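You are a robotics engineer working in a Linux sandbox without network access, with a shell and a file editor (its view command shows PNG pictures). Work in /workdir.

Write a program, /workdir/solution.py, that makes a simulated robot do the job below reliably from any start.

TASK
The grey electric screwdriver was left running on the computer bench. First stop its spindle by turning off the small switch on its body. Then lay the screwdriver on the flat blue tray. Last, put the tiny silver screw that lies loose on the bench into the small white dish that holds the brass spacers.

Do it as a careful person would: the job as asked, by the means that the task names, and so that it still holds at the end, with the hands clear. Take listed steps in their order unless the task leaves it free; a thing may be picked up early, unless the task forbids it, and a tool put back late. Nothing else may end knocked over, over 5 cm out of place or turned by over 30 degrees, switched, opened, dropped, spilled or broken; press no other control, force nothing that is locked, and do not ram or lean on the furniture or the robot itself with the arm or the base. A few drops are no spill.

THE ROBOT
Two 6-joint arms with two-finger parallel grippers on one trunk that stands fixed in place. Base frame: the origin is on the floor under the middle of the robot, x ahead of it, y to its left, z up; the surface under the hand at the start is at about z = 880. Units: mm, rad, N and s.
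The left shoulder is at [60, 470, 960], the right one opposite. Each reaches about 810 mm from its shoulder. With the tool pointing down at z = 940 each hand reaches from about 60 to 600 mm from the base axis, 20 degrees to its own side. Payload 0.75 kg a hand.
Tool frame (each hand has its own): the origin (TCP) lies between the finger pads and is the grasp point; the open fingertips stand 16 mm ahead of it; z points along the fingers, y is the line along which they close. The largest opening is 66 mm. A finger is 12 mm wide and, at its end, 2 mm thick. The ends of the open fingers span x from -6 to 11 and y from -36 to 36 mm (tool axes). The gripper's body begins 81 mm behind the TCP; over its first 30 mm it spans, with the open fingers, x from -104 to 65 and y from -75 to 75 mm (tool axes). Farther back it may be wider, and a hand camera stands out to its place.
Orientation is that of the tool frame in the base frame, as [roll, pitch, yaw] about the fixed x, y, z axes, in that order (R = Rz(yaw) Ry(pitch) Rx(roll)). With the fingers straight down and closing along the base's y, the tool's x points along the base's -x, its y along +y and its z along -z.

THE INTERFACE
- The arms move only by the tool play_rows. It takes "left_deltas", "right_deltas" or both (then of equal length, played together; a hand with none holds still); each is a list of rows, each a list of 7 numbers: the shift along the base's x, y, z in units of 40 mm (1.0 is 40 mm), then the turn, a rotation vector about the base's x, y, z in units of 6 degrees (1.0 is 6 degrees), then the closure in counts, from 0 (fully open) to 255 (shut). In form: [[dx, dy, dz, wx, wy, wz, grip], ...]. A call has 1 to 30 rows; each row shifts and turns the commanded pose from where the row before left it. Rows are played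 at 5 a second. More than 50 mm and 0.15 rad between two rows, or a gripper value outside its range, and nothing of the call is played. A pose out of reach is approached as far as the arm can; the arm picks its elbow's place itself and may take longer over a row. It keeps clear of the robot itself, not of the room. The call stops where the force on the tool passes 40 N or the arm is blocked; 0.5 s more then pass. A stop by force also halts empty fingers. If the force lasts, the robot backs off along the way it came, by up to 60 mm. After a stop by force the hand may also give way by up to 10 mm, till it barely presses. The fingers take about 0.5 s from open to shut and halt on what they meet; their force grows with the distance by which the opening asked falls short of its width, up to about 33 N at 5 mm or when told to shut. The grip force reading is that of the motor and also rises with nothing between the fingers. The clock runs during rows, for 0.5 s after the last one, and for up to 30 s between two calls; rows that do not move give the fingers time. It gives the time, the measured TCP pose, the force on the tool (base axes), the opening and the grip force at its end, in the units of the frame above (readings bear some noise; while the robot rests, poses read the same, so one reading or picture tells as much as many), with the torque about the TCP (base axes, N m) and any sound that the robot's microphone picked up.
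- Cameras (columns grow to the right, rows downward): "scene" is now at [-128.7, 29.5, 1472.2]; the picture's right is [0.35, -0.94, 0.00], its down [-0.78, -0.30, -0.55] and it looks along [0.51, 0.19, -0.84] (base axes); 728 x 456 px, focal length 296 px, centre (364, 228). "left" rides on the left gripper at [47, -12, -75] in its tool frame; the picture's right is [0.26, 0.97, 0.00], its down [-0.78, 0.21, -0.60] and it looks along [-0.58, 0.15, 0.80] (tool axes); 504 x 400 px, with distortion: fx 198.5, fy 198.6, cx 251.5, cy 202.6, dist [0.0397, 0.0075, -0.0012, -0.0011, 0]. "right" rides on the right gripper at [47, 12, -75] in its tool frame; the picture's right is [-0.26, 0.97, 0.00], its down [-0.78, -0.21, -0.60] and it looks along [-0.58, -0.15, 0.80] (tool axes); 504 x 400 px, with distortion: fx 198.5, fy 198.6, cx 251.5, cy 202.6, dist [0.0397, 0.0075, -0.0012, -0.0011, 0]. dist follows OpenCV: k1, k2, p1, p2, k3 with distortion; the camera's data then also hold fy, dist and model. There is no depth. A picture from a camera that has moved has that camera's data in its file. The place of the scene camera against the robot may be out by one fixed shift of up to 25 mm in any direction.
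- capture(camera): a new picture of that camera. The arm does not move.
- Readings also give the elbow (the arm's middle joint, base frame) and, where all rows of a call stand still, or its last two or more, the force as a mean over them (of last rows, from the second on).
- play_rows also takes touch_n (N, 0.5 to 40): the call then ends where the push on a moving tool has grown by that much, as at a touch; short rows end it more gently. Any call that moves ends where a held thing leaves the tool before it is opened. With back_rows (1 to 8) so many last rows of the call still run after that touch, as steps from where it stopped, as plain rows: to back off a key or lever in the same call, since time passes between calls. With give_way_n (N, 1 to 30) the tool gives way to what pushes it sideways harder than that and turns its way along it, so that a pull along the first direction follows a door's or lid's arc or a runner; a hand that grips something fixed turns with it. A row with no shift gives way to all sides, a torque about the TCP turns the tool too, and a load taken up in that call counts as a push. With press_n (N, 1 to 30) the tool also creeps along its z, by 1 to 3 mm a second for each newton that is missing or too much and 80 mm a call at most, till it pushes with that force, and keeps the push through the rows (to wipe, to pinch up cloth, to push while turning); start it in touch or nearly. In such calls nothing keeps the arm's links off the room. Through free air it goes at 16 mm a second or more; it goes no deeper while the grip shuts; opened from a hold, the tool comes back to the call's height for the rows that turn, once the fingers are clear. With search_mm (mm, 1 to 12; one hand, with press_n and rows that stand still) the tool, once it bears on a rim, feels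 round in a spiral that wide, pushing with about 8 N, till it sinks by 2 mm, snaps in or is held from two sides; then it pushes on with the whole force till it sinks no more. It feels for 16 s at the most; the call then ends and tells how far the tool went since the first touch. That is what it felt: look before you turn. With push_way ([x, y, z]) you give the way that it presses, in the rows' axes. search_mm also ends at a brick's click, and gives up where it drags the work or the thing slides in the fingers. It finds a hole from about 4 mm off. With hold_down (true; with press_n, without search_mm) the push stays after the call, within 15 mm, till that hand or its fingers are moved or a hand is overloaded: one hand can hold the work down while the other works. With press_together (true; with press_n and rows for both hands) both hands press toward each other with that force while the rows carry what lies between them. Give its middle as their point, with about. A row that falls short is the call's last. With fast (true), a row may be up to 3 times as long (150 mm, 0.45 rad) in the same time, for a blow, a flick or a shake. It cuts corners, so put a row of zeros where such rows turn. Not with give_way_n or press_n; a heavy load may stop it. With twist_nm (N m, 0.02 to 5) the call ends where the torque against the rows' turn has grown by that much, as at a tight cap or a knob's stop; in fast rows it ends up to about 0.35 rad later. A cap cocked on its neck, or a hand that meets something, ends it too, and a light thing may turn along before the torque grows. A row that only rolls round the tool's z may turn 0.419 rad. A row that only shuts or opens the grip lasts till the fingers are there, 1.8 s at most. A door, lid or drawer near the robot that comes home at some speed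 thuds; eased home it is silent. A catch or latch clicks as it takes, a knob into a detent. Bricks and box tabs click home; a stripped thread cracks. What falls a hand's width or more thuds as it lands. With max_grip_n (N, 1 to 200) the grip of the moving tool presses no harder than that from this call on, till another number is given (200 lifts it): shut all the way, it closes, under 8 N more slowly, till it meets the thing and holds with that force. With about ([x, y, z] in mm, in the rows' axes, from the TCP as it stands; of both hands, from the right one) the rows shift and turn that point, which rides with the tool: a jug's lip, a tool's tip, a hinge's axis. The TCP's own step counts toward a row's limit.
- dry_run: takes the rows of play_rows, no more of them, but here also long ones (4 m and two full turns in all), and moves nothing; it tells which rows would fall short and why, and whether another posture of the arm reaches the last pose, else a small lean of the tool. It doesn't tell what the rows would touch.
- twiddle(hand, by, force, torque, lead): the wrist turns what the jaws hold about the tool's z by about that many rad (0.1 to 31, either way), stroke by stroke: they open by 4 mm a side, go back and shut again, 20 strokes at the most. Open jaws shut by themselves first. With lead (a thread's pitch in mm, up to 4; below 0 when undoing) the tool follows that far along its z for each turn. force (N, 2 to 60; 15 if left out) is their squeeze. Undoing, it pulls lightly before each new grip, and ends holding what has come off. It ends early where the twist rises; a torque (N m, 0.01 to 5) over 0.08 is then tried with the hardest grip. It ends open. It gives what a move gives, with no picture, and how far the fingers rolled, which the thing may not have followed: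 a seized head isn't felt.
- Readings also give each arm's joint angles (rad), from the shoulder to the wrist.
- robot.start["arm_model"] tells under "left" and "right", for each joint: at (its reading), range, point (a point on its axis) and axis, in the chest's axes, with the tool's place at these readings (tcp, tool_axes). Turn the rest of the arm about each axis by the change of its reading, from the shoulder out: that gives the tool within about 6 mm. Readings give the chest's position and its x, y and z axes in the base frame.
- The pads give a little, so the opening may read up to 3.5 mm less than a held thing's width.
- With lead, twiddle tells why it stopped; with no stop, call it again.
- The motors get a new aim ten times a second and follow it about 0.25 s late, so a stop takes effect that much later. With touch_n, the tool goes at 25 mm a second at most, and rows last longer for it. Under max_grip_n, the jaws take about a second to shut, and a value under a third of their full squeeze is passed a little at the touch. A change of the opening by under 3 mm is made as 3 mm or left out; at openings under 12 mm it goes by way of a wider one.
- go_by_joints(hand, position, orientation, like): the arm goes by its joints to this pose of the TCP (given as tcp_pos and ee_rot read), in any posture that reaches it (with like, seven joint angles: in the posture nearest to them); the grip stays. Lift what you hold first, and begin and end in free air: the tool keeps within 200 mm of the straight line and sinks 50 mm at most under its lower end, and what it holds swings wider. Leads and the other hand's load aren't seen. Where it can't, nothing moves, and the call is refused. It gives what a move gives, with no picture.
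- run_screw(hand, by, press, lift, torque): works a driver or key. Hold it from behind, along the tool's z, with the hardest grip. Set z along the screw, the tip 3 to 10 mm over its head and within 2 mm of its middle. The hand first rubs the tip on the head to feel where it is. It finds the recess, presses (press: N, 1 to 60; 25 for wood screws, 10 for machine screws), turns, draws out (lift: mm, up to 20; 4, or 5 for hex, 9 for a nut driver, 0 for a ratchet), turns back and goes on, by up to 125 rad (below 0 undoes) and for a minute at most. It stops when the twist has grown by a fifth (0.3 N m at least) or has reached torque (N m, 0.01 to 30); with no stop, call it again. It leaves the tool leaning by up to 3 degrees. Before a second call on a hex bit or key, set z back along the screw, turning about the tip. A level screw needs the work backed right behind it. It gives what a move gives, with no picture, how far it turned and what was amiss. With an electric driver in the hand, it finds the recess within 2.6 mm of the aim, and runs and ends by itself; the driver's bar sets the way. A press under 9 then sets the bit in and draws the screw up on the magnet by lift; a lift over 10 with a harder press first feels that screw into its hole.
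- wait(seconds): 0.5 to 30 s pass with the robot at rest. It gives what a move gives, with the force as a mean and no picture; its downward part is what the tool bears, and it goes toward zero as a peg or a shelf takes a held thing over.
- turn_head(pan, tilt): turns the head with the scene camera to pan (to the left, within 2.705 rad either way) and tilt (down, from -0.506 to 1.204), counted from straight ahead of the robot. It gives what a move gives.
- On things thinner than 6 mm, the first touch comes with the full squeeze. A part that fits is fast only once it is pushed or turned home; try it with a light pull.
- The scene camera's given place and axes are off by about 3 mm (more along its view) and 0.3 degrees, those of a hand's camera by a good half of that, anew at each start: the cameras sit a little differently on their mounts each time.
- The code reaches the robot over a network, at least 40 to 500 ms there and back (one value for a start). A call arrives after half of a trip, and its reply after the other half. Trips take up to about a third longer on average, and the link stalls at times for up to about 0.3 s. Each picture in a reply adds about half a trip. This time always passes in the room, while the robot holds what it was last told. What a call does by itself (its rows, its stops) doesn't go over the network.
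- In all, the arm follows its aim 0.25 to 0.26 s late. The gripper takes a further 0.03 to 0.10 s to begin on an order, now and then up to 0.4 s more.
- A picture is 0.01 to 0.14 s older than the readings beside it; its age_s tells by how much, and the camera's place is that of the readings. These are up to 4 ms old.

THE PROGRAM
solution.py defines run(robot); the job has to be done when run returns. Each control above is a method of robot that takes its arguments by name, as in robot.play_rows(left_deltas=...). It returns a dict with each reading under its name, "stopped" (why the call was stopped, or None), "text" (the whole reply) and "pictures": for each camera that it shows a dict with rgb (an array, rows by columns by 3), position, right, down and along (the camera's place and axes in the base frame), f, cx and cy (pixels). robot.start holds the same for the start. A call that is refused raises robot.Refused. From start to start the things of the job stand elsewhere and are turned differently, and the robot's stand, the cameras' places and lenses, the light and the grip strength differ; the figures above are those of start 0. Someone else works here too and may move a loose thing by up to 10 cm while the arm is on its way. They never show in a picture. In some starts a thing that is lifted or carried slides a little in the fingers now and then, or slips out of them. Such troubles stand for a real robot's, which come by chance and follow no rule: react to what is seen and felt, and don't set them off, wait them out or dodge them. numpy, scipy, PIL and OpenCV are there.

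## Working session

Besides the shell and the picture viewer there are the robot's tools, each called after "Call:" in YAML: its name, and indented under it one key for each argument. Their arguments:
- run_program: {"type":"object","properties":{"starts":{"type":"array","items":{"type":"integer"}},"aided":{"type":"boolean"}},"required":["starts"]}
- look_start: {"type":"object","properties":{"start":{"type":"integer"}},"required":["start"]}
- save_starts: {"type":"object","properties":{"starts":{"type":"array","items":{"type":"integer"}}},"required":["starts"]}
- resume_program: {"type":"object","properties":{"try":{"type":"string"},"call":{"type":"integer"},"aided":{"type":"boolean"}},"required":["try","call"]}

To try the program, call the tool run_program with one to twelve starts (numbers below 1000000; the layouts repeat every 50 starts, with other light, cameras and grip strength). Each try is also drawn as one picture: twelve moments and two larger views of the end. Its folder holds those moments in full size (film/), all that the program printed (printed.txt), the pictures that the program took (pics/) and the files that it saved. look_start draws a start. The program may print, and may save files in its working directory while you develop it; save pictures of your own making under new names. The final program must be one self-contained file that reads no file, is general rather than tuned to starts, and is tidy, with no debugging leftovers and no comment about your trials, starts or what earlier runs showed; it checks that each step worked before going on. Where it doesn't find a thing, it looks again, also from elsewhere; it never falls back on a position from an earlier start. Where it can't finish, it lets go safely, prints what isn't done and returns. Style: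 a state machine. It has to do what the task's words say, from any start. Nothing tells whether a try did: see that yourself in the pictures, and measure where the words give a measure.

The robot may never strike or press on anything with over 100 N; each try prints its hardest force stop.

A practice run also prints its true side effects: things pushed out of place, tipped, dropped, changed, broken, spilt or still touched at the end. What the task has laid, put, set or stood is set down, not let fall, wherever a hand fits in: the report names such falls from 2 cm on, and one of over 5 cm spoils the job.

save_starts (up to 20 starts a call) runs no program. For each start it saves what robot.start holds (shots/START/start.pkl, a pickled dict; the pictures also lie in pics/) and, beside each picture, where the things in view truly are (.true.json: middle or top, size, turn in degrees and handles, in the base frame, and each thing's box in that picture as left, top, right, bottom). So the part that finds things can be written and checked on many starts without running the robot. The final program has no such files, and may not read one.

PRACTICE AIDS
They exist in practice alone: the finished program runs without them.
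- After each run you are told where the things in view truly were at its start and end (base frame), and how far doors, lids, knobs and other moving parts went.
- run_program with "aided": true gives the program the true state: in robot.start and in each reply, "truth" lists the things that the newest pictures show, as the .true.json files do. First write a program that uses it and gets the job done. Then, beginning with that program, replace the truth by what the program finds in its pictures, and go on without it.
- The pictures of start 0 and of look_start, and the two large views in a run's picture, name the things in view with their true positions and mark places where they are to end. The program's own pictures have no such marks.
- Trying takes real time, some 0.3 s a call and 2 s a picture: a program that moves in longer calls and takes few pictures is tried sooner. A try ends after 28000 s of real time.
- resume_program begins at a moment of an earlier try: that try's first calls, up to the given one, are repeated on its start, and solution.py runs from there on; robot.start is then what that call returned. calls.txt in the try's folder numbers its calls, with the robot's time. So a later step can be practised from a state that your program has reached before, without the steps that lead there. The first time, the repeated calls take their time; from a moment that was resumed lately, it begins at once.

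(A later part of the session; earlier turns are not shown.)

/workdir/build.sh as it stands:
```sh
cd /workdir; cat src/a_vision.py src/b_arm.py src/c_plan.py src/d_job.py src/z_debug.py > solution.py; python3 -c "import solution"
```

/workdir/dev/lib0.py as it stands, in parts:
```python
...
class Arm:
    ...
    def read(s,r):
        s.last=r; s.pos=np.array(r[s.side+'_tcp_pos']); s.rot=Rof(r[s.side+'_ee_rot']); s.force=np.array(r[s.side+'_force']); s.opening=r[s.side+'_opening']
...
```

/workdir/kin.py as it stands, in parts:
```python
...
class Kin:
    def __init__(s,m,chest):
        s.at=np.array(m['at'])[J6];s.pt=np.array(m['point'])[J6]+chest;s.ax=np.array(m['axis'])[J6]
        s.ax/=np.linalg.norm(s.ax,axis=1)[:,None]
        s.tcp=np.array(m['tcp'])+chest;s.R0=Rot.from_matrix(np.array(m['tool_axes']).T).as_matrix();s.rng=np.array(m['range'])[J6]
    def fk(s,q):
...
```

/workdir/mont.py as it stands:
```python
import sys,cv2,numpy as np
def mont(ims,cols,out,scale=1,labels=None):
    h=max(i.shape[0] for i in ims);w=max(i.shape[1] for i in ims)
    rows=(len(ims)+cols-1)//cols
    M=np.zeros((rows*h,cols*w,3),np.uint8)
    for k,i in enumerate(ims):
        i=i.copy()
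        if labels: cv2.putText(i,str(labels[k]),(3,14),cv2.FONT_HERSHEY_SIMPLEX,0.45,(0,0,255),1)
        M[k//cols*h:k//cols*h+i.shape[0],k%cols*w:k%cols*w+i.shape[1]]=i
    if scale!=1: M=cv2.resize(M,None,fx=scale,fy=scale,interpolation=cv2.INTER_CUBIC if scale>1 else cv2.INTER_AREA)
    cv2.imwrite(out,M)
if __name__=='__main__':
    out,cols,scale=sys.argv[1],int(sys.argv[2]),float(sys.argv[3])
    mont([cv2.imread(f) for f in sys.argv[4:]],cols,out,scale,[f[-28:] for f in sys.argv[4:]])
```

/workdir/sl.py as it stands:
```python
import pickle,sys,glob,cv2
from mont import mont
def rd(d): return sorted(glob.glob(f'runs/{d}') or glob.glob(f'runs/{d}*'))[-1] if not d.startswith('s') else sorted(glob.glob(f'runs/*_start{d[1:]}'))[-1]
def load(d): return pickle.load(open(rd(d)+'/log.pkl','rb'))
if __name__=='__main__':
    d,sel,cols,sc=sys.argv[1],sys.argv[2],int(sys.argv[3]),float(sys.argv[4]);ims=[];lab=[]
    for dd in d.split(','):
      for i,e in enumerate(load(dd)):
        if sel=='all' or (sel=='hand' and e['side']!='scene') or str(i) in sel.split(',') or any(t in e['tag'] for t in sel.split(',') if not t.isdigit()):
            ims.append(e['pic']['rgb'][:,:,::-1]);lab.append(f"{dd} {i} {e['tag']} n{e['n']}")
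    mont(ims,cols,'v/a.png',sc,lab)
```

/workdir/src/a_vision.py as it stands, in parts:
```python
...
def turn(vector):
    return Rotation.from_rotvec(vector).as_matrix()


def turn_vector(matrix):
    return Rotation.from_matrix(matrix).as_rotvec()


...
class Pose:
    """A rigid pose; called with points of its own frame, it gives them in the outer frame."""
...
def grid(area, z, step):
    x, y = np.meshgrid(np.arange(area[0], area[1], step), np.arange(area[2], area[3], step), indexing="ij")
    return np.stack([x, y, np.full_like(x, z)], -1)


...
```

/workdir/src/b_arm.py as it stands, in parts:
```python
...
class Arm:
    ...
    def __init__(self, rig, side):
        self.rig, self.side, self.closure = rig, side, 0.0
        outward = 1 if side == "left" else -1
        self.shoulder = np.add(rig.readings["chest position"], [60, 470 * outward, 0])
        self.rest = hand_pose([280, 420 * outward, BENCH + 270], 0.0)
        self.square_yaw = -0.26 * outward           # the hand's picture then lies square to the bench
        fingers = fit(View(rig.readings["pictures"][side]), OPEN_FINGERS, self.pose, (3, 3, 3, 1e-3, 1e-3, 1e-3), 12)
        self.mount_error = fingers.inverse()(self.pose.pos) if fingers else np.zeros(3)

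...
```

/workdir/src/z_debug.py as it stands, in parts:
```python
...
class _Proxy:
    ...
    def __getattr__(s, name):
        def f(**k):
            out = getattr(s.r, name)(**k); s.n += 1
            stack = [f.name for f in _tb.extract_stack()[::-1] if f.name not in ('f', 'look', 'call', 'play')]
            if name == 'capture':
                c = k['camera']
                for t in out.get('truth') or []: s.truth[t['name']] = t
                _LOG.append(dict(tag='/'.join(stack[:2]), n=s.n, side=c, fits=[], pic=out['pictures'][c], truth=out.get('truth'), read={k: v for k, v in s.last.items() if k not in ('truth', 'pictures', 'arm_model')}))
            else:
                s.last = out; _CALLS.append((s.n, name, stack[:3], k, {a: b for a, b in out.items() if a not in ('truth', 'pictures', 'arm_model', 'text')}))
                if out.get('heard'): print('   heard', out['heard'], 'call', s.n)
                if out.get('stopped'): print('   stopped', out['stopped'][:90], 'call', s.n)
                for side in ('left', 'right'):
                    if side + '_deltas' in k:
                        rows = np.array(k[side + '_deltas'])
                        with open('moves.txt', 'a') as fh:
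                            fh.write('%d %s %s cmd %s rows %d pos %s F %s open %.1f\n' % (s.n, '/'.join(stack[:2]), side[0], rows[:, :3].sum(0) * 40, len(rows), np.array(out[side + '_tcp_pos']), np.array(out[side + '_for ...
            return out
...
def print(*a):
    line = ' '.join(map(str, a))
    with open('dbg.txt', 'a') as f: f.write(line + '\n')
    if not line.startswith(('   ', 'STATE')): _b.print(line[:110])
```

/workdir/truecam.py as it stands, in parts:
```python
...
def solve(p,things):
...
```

Call:
run_program:
  starts: [3,7,9]

```text
start 3: the program ran to its end; ended at 177 s after 180 calls; force stops 0; side effects: none; picture: runs/018_start3/film.png
truly, at the start (base frame, mm): electric screwdriver middle [445.0, 195.0, 893.0], turned -107.0 degrees; repair tray middle [331.0, -106.0, 887.0], turned -7.0 degrees; hex screw middle [236.0, 319.0, 884.0], turned 106.0 degrees; parts dish middle [244.0, 112.0, 887.0], turned -41.0 degrees; laptop service hatch middle [390.0, -392.0, 912.0], turned to -0.0 degrees (shut 0.0, open 110.0); laptop base middle [398.0, -430.0, 895.0], turned -90.0 degrees; patch cable middle [330.0, 430.0, 883.0]; network plug middle [477.0, 370.0, 886.0], turned -90.0 degrees; network plug middle [477.0, 490.0, 886.0], turned -90.0 degrees; cable lug middle [550.0, 320.0, 887.0], turned 90.0 degrees; crimping press lever middle [621.0, 180.0, 1087.0], turned to -0.0 degrees (shut 0.0, open 50.0); hard disk middle [300.0, 730.0, 965.0], turned -90.0 degrees; hard disk middle [375.0, 730.0, 965.0], turned -90.0 degrees; cable tester power switch middle [634.0, 387.0, 923.0], turned to -28.0 degrees (shut -28.0, open 28.0); audio lead middle [318.0, -814.0, 883.0]; disk rack middle [338.0, 730.0, 911.0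], turned -90.0 degrees
truly, at the end (base frame, mm): electric screwdriver switch middle [371.0, -78.0, 916.0], turned to -28.0 degrees (shut -28.0, open 28.0); electric screwdriver middle [308.0, -73.0, 897.0], turned 173.0 degrees; repair tray middle [331.0, -101.0, 887.0], turned -7.0 degrees; hex screw middle [244.0, 123.0, 888.0], turned 25.0 degrees; parts dish middle [241.0, 112.0, 887.0], turned -41.0 degrees; patch cable middle [330.0, 430.0, 883.0]; laptop service hatch middle [390.0, -392.0, 912.0], turned to -0.0 degrees (shut 0.0, open 110.0); laptop base middle [398.0, -430.0, 895.0], turned -90.0 degrees; network plug middle [477.0, 370.0, 886.0], turned -90.0 degrees; network plug middle [477.0, 490.0, 886.0], turned -90.0 degrees; hard disk middle [300.0, 730.0, 965.0], turned -90.0 degrees; hard disk middle [375.0, 730.0, 965.0], turned -90.0 degrees; cable lug middle [550.0, 320.0, 887.0], turned 90.0 degrees; brass board spacer middle [224.0, 136.0, 887.0], turned -34.0 degrees; brass board spacer middle [260.0, 117.0, 887.0], turned 12.0 degrees; disk rack middle [338.0, 730.0, 911.0], turned -90.0 degrees
truly, parts that move: laptop service hatch turns from 0 (shut) to 110 (open) degrees: -0 at the start, -0 to -0 on the way, -0 at the end; crimping press lever turns from 0 (shut) to 50 (open) degrees: -0 at the start, -0 to -0 on the way, -0 at the end; cable tester power switch turns from -28 (shut) to 28 (open) degrees: -28 at the start, -28 to -28 on the way, -28 at the end; disk copier power switch turns from -28 (shut) to 28 (open) degrees: -28 at the start, -28 to -28 on the way, -28 at the end; electric screwdriver switch turns from -28 (shut) to 28 (open) degrees: 28 at the start, -28 to 28 on the way, -28 at the end
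Done: the screwdriver is off and on the tray, the screw is in the dish.
calls 180 pics 28 clock 177.2

start 7: the program ran to its end; ended at 249 s after 188 calls; force stops 0; side effects: none; picture: runs/018_start7/film.png
truly, at the start (base frame, mm): electric screwdriver switch middle [413.0, 141.0, 912.0], turned to 28.0 degrees (shut -28.0, open 28.0); electric screwdriver middle [418.0, 203.0, 893.0], turned 88.0 degrees; repair tray middle [384.0, -61.0, 887.0], turned -152.0 degrees; hex screw middle [369.0, 285.0, 884.0], turned 105.0 degrees; parts dish middle [295.0, 257.0, 887.0], turned -82.0 degrees; brass board spacer middle [297.0, 287.0, 887.0], turned -75.0 degrees; brass board spacer middle [281.0, 262.0, 887.0], turned -52.0 degrees; brass board spacer middle [312.0, 249.0, 887.0], turned -29.0 degrees; laptop service hatch middle [440.0, -342.0, 912.0], turned to -0.0 degrees (shut 0.0, open 110.0); laptop base middle [448.0, -380.0, 895.0], turned -90.0 degrees; brass board spacer middle [293.0, 225.0, 887.0], turned -6.0 degrees; patch cable middle [380.0, 480.0, 883.0]; network plug middle [527.0, 420.0, 886.0], turned -90.0 degrees; crimping press lever middle [671.0, 230.0, 1087.0], turned to -0.0 degrees (shut 0.0, open 50.0); network plug middle [527.0, 540.0, 886.0], turned -90.0 degrees; cable lug middle [600.0, 370.0, 887.0], turned 90.0 degrees
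truly, at the end (base frame, mm): electric screwdriver switch middle [328.0, -75.0, 916.0], turned to -28.0 degrees (shut -28.0, open 28.0); electric screwdriver middle [371.0, -31.0, 897.0], turned 43.0 degrees; repair tray middle [378.0, -55.0, 887.0], turned -153.0 degrees; hex screw middle [307.0, 268.0, 888.0], turned 47.0 degrees; parts dish middle [297.0, 258.0, 887.0], turned -82.0 degrees; patch cable middle [380.0, 480.0, 883.0]; brass board spacer middle [299.0, 287.0, 887.0], turned -75.0 degrees; laptop service hatch middle [440.0, -342.0, 912.0], turned to -0.0 degrees (shut 0.0, open 110.0); brass board spacer middle [283.0, 262.0, 887.0], turned -52.0 degrees; laptop base middle [448.0, -380.0, 895.0], turned -90.0 degrees; brass board spacer middle [313.0, 249.0, 887.0], turned -29.0 degrees; brass board spacer middle [295.0, 226.0, 887.0], turned -6.0 degrees; network plug middle [527.0, 420.0, 886.0], turned -90.0 degrees; network plug middle [527.0, 540.0, 886.0], turned -90.0 degrees; cable lug middle [600.0, 370.0, 887.0], turned 90.0 degrees; hard disk middle [350.0, 780.0, 965.0], turned -90.0 degrees
truly, parts that move: electric screwdriver switch turns from -28 (shut) to 28 (open) degrees: 28 at the start, -28 to 28 on the way, -28 at the end; laptop service hatch turns from 0 (shut) to 110 (open) degrees: -0 at the start, -0 to -0 on the way, -0 at the end; crimping press lever turns from 0 (shut) to 50 (open) degrees: -0 at the start, -0 to -0 on the way, -0 at the end; air duster switch turns from -28 (shut) to 28 (open) degrees: -28 at the start, -28 to -28 on the way, -28 at the end
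Trouble: the screwdriver has moved
Done: the screwdriver is off and on the tray, the screw is in the dish.
calls 188 pics 36 clock 248.3

start 9: the program ran to its end; ended at 185 s after 155 calls; force stops 0; side effects: none; picture: runs/018_start9/film.png
truly, at the start (base frame, mm): electric screwdriver switch middle [359.0, 219.0, 912.0], turned to 28.0 degrees (shut -28.0, open 28.0); electric screwdriver middle [391.0, 166.0, 893.0], turned -56.0 degrees; repair tray middle [358.0, -123.0, 887.0], turned 165.0 degrees; hex screw middle [258.0, 243.0, 884.0], turned -133.0 degrees; parts dish middle [266.0, 117.0, 887.0], turned -103.0 degrees; patch cable middle [330.0, 430.0, 883.0]; laptop service hatch middle [390.0, -392.0, 912.0], turned to -0.0 degrees (shut 0.0, open 110.0); network plug middle [477.0, 370.0, 886.0], turned -90.0 degrees; laptop base middle [398.0, -430.0, 895.0], turned -90.0 degrees; network plug middle [477.0, 490.0, 886.0], turned -90.0 degrees; cable lug middle [550.0, 320.0, 887.0], turned 90.0 degrees; crimping press lever middle [621.0, 180.0, 1087.0], turned to -0.0 degrees (shut 0.0, open 50.0); cable tester power switch middle [634.0, 387.0, 923.0], turned to -28.0 degrees (shut -28.0, open 28.0); crimping press middle [618.0, 180.0, 945.0], turned -90.0 degrees; cable tester middle [668.0, 430.0, 904.0], turned -90.0 degrees; hard disk middle [375.0, 730.0, 965.0], turned -90.0 degrees
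truly, at the end (base frame, mm): electric screwdriver switch middle [408.0, -85.0, 916.0], turned to -28.0 degrees (shut -28.0, open 28.0); electric screwdriver middle [346.0, -74.0, 897.0], turned 166.0 degrees; repair tray middle [358.0, -123.0, 887.0], turned 165.0 degrees; hex screw middle [275.0, 131.0, 888.0], turned -141.0 degrees; parts dish middle [267.0, 121.0, 887.0], turned -103.0 degrees; laptop service hatch middle [390.0, -392.0, 912.0], turned to -0.0 degrees (shut 0.0, open 110.0); patch cable middle [330.0, 430.0, 883.0]; laptop base middle [398.0, -430.0, 895.0], turned -90.0 degrees; network plug middle [477.0, 370.0, 886.0], turned -90.0 degrees; network plug middle [477.0, 490.0, 886.0], turned -90.0 degrees; hard disk middle [300.0, 730.0, 965.0], turned -90.0 degrees; hard disk middle [375.0, 730.0, 965.0], turned -90.0 degrees; brass board spacer middle [279.0, 147.0, 887.0], turned -96.0 degrees; cable lug middle [550.0, 320.0, 887.0], turned 90.0 degrees; brass board spacer middle [255.0, 129.0, 887.0], turned -73.0 degrees; brass board spacer middle [279.0, 107.0, 887.0], turned -50.0 degrees
truly, parts that move: electric screwdriver switch turns from -28 (shut) to 28 (open) degrees: 28 at the start, -28 to 28 on the way, -28 at the end; laptop service hatch turns from 0 (shut) to 110 (open) degrees: -0 at the start, -0 to -0 on the way, -0 at the end; crimping press lever turns from 0 (shut) to 50 (open) degrees: -0 at the start, -0 to -0 on the way, -0 at the end; cable tester power switch turns from -28 (shut) to 28 (open) degrees: -28 at the start, -28 to -28 on the way, -28 at the end; disk copier power switch turns from -28 (shut) to 28 (open) degrees: -28 at the start, -28 to -28 on the way, -28 at the end; air duster switch turns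 from -28 (shut) to 28 (open) degrees: -28 at the start, -28 to -28 on the way, -28 at the end
Done: the screwdriver is off and on the tray, the screw is in the dish.
calls 155 pics 28 clock 184.8
```

```bash
cd /workdir && cat > t_joint.py <<'EOF'
import sys,pickle
exec(open('src/a_vision.py').read())
import matplotlib; matplotlib.use('Agg'); import matplotlib.pyplot as plt
np.set_printoptions(precision=3,suppress=True,linewidth=200)
J6=[0,1,3,4,5,6]
def fk(m,chest,q):
    T=Pose(chest);cols=[]
    for j,qq in zip(J6,q):
        p,a=np.array(m['point'][j]),np.array(m['axis'][j]);cols.append((T(p),T.rot@a))
        R=turn(a/np.linalg.norm(a)*(qq-m['at'][j]));T=T@Pose(p-R@p,R)
    H=T@Pose(m['tcp'],np.array(m['tool_axes']).T)
    return H,np.array([np.r_[np.cross(a,H.pos-p),a] for p,a in cols]).T
def pose(r,s): return Pose(r[s+'_tcp_pos'],Rotation.from_euler('xyz',r[s+'_ee_rot']).as_matrix())
def ik(m,chest,q,goal):
    q=q.copy()
    for _ in range(6):
        H,J=fk(m,chest,q);q+=np.linalg.solve(J,np.r_[goal.pos-H.pos,turn_vector(goal.rot@H.rot.T)])
    return q
runs=sys.argv[1:]
fig,ax=plt.subplots(len(runs)*2,6,figsize=(20,3*len(runs)*2))
for k,d in enumerate(runs):
  st,calls=pickle.load(open(f'runs/{d}/calls.pkl','rb'))
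  for si,s in enumerate(('left','right')):
    m=st['arm_model'][s];ch=st['chest position'];cmd=pose(st,s);qp=np.array(st[s+'_joint angles'])[J6];D=[];fe=[]
    for n,name,stack,kw,r in calls:
        if s+'_deltas' not in kw: continue
        for row in kw[s+'_deltas']: cmd=Pose(cmd.pos+40*np.array(row[:3]),turn(np.radians(6)*np.array(row[3:6]))@cmd.rot)
        if r['stopped']: cmd=pose(r,s)
        q=np.array(r[s+'_joint angles'])[J6];H,J=fk(m,ch,q);fe.append(np.linalg.norm(H.pos-pose(r,s).pos))
        e=ik(m,ch,q,cmd)-q;Jm=J.copy();Jm[:3]/=1000
        D.append(np.r_[q-qp,e,Jm.T@np.r_[r[s+'_force'],r[s+'_torque']],21<r[s+'_opening']<27]);qp=q
    D=np.array(D);print(d,s,'fk err',max(fe))
    for j in range(6):
        mv=abs(D[:,j])>0.01
        ax[2*k+si,j].scatter(-D[:,12+j],D[:,6+j],c=np.where(mv,np.where(D[:,j]>0,'r','b'),'0.7'),s=np.where(D[:,-1],25,6));ax[2*k+si,j].grid();ax[2*k+si,j].set_title(f'{d} {s} j{j}')
plt.tight_layout();plt.savefig('v/a.png',dpi=70)
EOF
python3 t_joint.py 018_start3 018_start7 018_start9
```

```text
Traceback (most recent call last):
  File "/workdir/t_joint.py", line 3, in <module>
    import matplotlib; matplotlib.use('Agg'); import matplotlib.pyplot as plt
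    ^^^^^^^^^^^^^^^^^
ModuleNotFoundError: No module named 'matplotlib'
```

```bash
cd /workdir && python3 - <<'EOF'
s=open('t_joint.py').read()
s=s.replace("import matplotlib; matplotlib.use('Agg'); import matplotlib.pyplot as plt\n","")
s=s.replace("fig,ax=plt.subplots(len(runs)*2,6,figsize=(20,3*len(runs)*2))\n","")
s=s[:s.index("        mv=abs")]+'''        o='   j%d'%j
        for load in (0,1):
            for sg in (1,-1):
                mv=(D[:,j]*sg>0.006)&(D[:,-1]==load)
                o+='  %s%s n%2d '%('L' if load else ' ','+' if sg>0 else '-',mv.sum())+('%6.1f [%5.1f %5.1f]'%tuple(1e3*np.percentile(D[mv,6+j],[50,10,90])) if mv.any() else ' '*20)
        fr=D[:,-1]==0;p=np.polyfit(-D[fr,12+j],D[fr,6+j],1)
        print(o,' k %.0f off %.1f res %.1f'%(1/p[0],p[1]*1e3,1e3*np.std(D[fr,6+j]+p[0]*D[fr,12+j]-p[1])))
'''
open('t_joint.py','w').write(s)
EOF
python3 t_joint.py 018_start3 018_start7 018_start9
```

```text
018_start3 left fk err 1.138387558296331
   j0   + n 6    6.2 [  4.2   8.7]   - n11   -0.8 [-11.0   2.4]  L+ n 4    6.3 [  0.1   7.6]  L- n 3   -0.8 [ -7.1   1.0]  k 366 off 1.6 res 4.1
   j1   + n 8   13.0 [  3.8  22.6]   - n14  -19.5 [-44.7  -7.3]  L+ n 6    5.0 [ -8.7  23.4]  L- n 4  -38.1 [-50.5 -10.8]  k 192 off -3.6 res 15.5
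   j2   + n21   -5.0 [-16.8   5.5]   - n14  -22.2 [-36.5  -8.8]  L+ n16    7.2 [ -9.1  12.8]  L- n 9  -11.2 [-18.4  -6.9]  k 789 off -14.9 res 10.6
   j3   + n 6   -4.2 [-12.6   6.9]   - n 5  -12.9 [-17.2  -4.1]  L+ n 3   21.0 [ -2.0  21.2]  L- n 3  -13.7 [-16.3 -11.9]  k 147 off -6.1 res 6.7
   j4   + n16   10.7 [ -8.3  21.9]   - n28    8.7 [-10.8  11.6]  L+ n 9  -17.8 [-21.3  -1.3]  L- n27   -8.3 [-30.8  -1.1]  k 15840 off 4.6 res 11.3
   j5   + n10    8.6 [ -3.9  10.7]   - n 6   -0.8 [ -8.5   3.0]  L+ n 4    5.9 [ -6.1  14.6]  L- n 8    3.5 [-14.2   7.4]  k 18 off 1.9 res 5.2
018_start3 right fk err 1.5394136507245288
   j0   + n 6   -0.4 [ -2.6   3.2]   - n 3   -7.3 [-19.2  -5.1]  L+ n 0                       L- n 0                       k 176 off -3.1 res 3.8
   j1   + n 6    2.4 [  1.6   2.9]   - n 5  -15.5 [-41.9  -8.1]  L+ n 0                       L- n 0                       k 220 off -12.4 res 8.5
   j2   + n 8   -8.6 [-14.2   2.2]   - n 9  -25.6 [-27.2 -21.5]  L+ n 0                       L- n 0                       k 438 off -15.4 res 5.0
   j3   + n15    7.7 [-21.7  16.3]   - n 8    9.2 [  1.8  19.7]  L+ n 0                       L- n 0                       k 9 off 7.8 res 6.8
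   j4   + n11   18.5 [ 15.4  22.3]   - n 9    6.4 [  1.3  12.0]  L+ n 0                       L- n 0                       k -14293 off 13.8 res 7.2
   j5   + n 8   -7.2 [-21.1  -1.4]   - n15   -9.3 [-15.6  14.1]  L+ n 0                       L- n 0                       k -15 off -6.1 res 9.4
018_start7 left fk err 1.2720629882655636
   j0   + n 9    4.4 [ -4.4   6.8]   - n13   -4.9 [-11.1   3.9]  L+ n 3   -6.3 [ -6.4  -3.9]  L- n 1  -12.0 [-12.0 -12.0]  k 209 off -0.9 res 5.7
   j1   + n14    4.6 [ -4.5  14.0]   - n12  -17.9 [-32.5 -11.0]  L+ n 7   13.5 [ -3.2  15.5]  L- n 3  -41.1 [-44.5 -37.9]  k 301 off -2.8 res 12.6
   j2   + n18   -3.3 [ -6.9  12.6]   - n16  -17.8 [-21.9  -1.9]  L+ n11   -4.4 [ -6.4   5.2]  L- n 4  -10.8 [-19.4  -6.6]  k 474 off -4.8 res 8.0
   j3   + n 8   18.3 [  2.2  22.7]   - n 8   -3.2 [-11.5  16.8]  L+ n 0                       L- n 3   18.2 [ 17.6  21.1]  k 102 off 3.4 res 11.7
   j4   + n12    9.4 [  1.2  13.3]   - n34   -4.1 [-23.8   1.4]  L+ n 3   -5.6 [ -5.6   3.6]  L- n18   -0.4 [ -6.1   1.9]  k 1169 off -4.0 res 10.9
   j5   + n13    4.4 [-13.3  10.8]   - n12  -13.1 [-17.4   8.0]  L+ n 2   -5.9 [ -8.5  -3.3]  L- n 7  -15.9 [-23.2  -9.7]  k 16 off -0.6 res 12.7
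018_start7 right fk err 1.2575247860071097
   j0   + n10    0.7 [ -0.5   3.4]   - n10  -10.6 [-19.0  -5.3]  L+ n 0                       L- n 0                       k 284 off -2.2 res 4.0
   j1   + n11   -1.1 [ -2.6   2.1]   - n 8  -30.1 [-46.5  -9.7]  L+ n 0                       L- n 0                       k 284 off -11.3 res 12.0
   j2   + n11   -4.3 [ -5.9   5.6]   - n18  -21.2 [-26.6 -17.4]  L+ n 0                       L- n 0                       k 435 off -10.0 res 5.2
   j3   + n21  -10.7 [-17.5  -6.4]   - n13   -9.5 [-15.7  -2.4]  L+ n 0                       L- n 0                       k 95 off -9.0 res 6.9
   j4   + n14   11.9 [  5.7  16.0]   - n13    2.3 [ -4.6  11.9]  L+ n 0                       L- n 0                       k -1060 off 6.8 res 6.1
   j5   + n15   12.6 [ -3.1  17.4]   - n23    7.5 [ -2.5  11.9]  L+ n 0                       L- n 0                       k 288 off 7.4 res 7.8
018_start9 left fk err 1.0448989723773332
   j0   + n 6    3.2 [ -1.8   6.6]   - n 8   -3.4 [ -7.0  -0.7]  L+ n 3    2.3 [  0.8   5.6]  L- n 1  -10.9 [-10.9 -10.9]  k 233 off -0.6 res 3.0
   j1   + n12   20.0 [ 17.2  24.0]   - n 8  -10.9 [-25.2   0.9]  L+ n 7   23.2 [  2.1  27.1]  L- n 1  -30.1 [-30.1 -30.1]  k 175 off 4.3 res 11.1
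   j2   + n21  -16.6 [-22.7 -10.5]   - n11  -34.2 [-40.2 -24.6]  L+ n13    5.1 [-13.1  16.0]  L- n 7  -21.2 [-26.3 -11.2]  k 693 off -21.3 res 9.9
   j3   + n 4   -4.7 [ -7.5   1.8]   - n 3   -9.1 [-10.2  -8.8]  L+ n 3    2.1 [ -4.3  17.4]  L- n 2  -14.5 [-16.1 -12.8]  k 222 off -7.1 res 3.5
   j4   + n13   13.2 [-17.8  20.5]   - n27    6.6 [ -0.6  11.1]  L+ n 5  -21.3 [-30.5  12.7]  L- n20  -16.8 [-41.3  -1.0]  k -12918 off 6.7 res 10.1
   j5   + n 7    3.2 [ -0.1   9.4]   - n 9   -6.7 [ -8.7  -0.8]  L+ n 1  -10.1 [-10.1 -10.1]  L- n 3   -1.4 [ -7.0  -1.1]  k 16 off -0.3 res 4.5
018_start9 right fk err 0.844846866308111
   j0   + n 7    1.9 [ -2.3   2.9]   - n 5   -4.2 [ -9.9  -2.4]  L+ n 0                       L- n 0                       k 351 off 0.3 res 4.3
   j1   + n 7    1.4 [  0.2   4.7]   - n 6  -16.9 [-42.2 -11.6]  L+ n 0                       L- n 0                       k 99 off -10.2 res 6.0
   j2   + n 6   -1.5 [ -7.7  13.1]   - n 9  -26.3 [-30.6 -22.9]  L+ n 0                       L- n 0                       k 202 off -9.9 res 5.6
   j3   + n10  -28.7 [-32.6  -7.4]   - n 5  -18.8 [-28.6  -4.7]  L+ n 0                       L- n 0                       k 97 off -18.8 res 13.4
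   j4   + n 7   14.4 [  3.3  17.6]   - n 4   -5.0 [-10.4   6.5]  L+ n 0                       L- n 0                       k -271 off 4.4 res 6.3
   j5   + n 7    5.9 [  1.9  27.3]   - n10   24.9 [ 10.5  29.1]  L+ n 0                       L- n 0                       k -28 off 18.2 res 11.7
```

```bash
cd /workdir && python3 sl.py 015_start6 survey,glance/lay,look_at_held/lay 3 0.8
```

```text
(no output)
```

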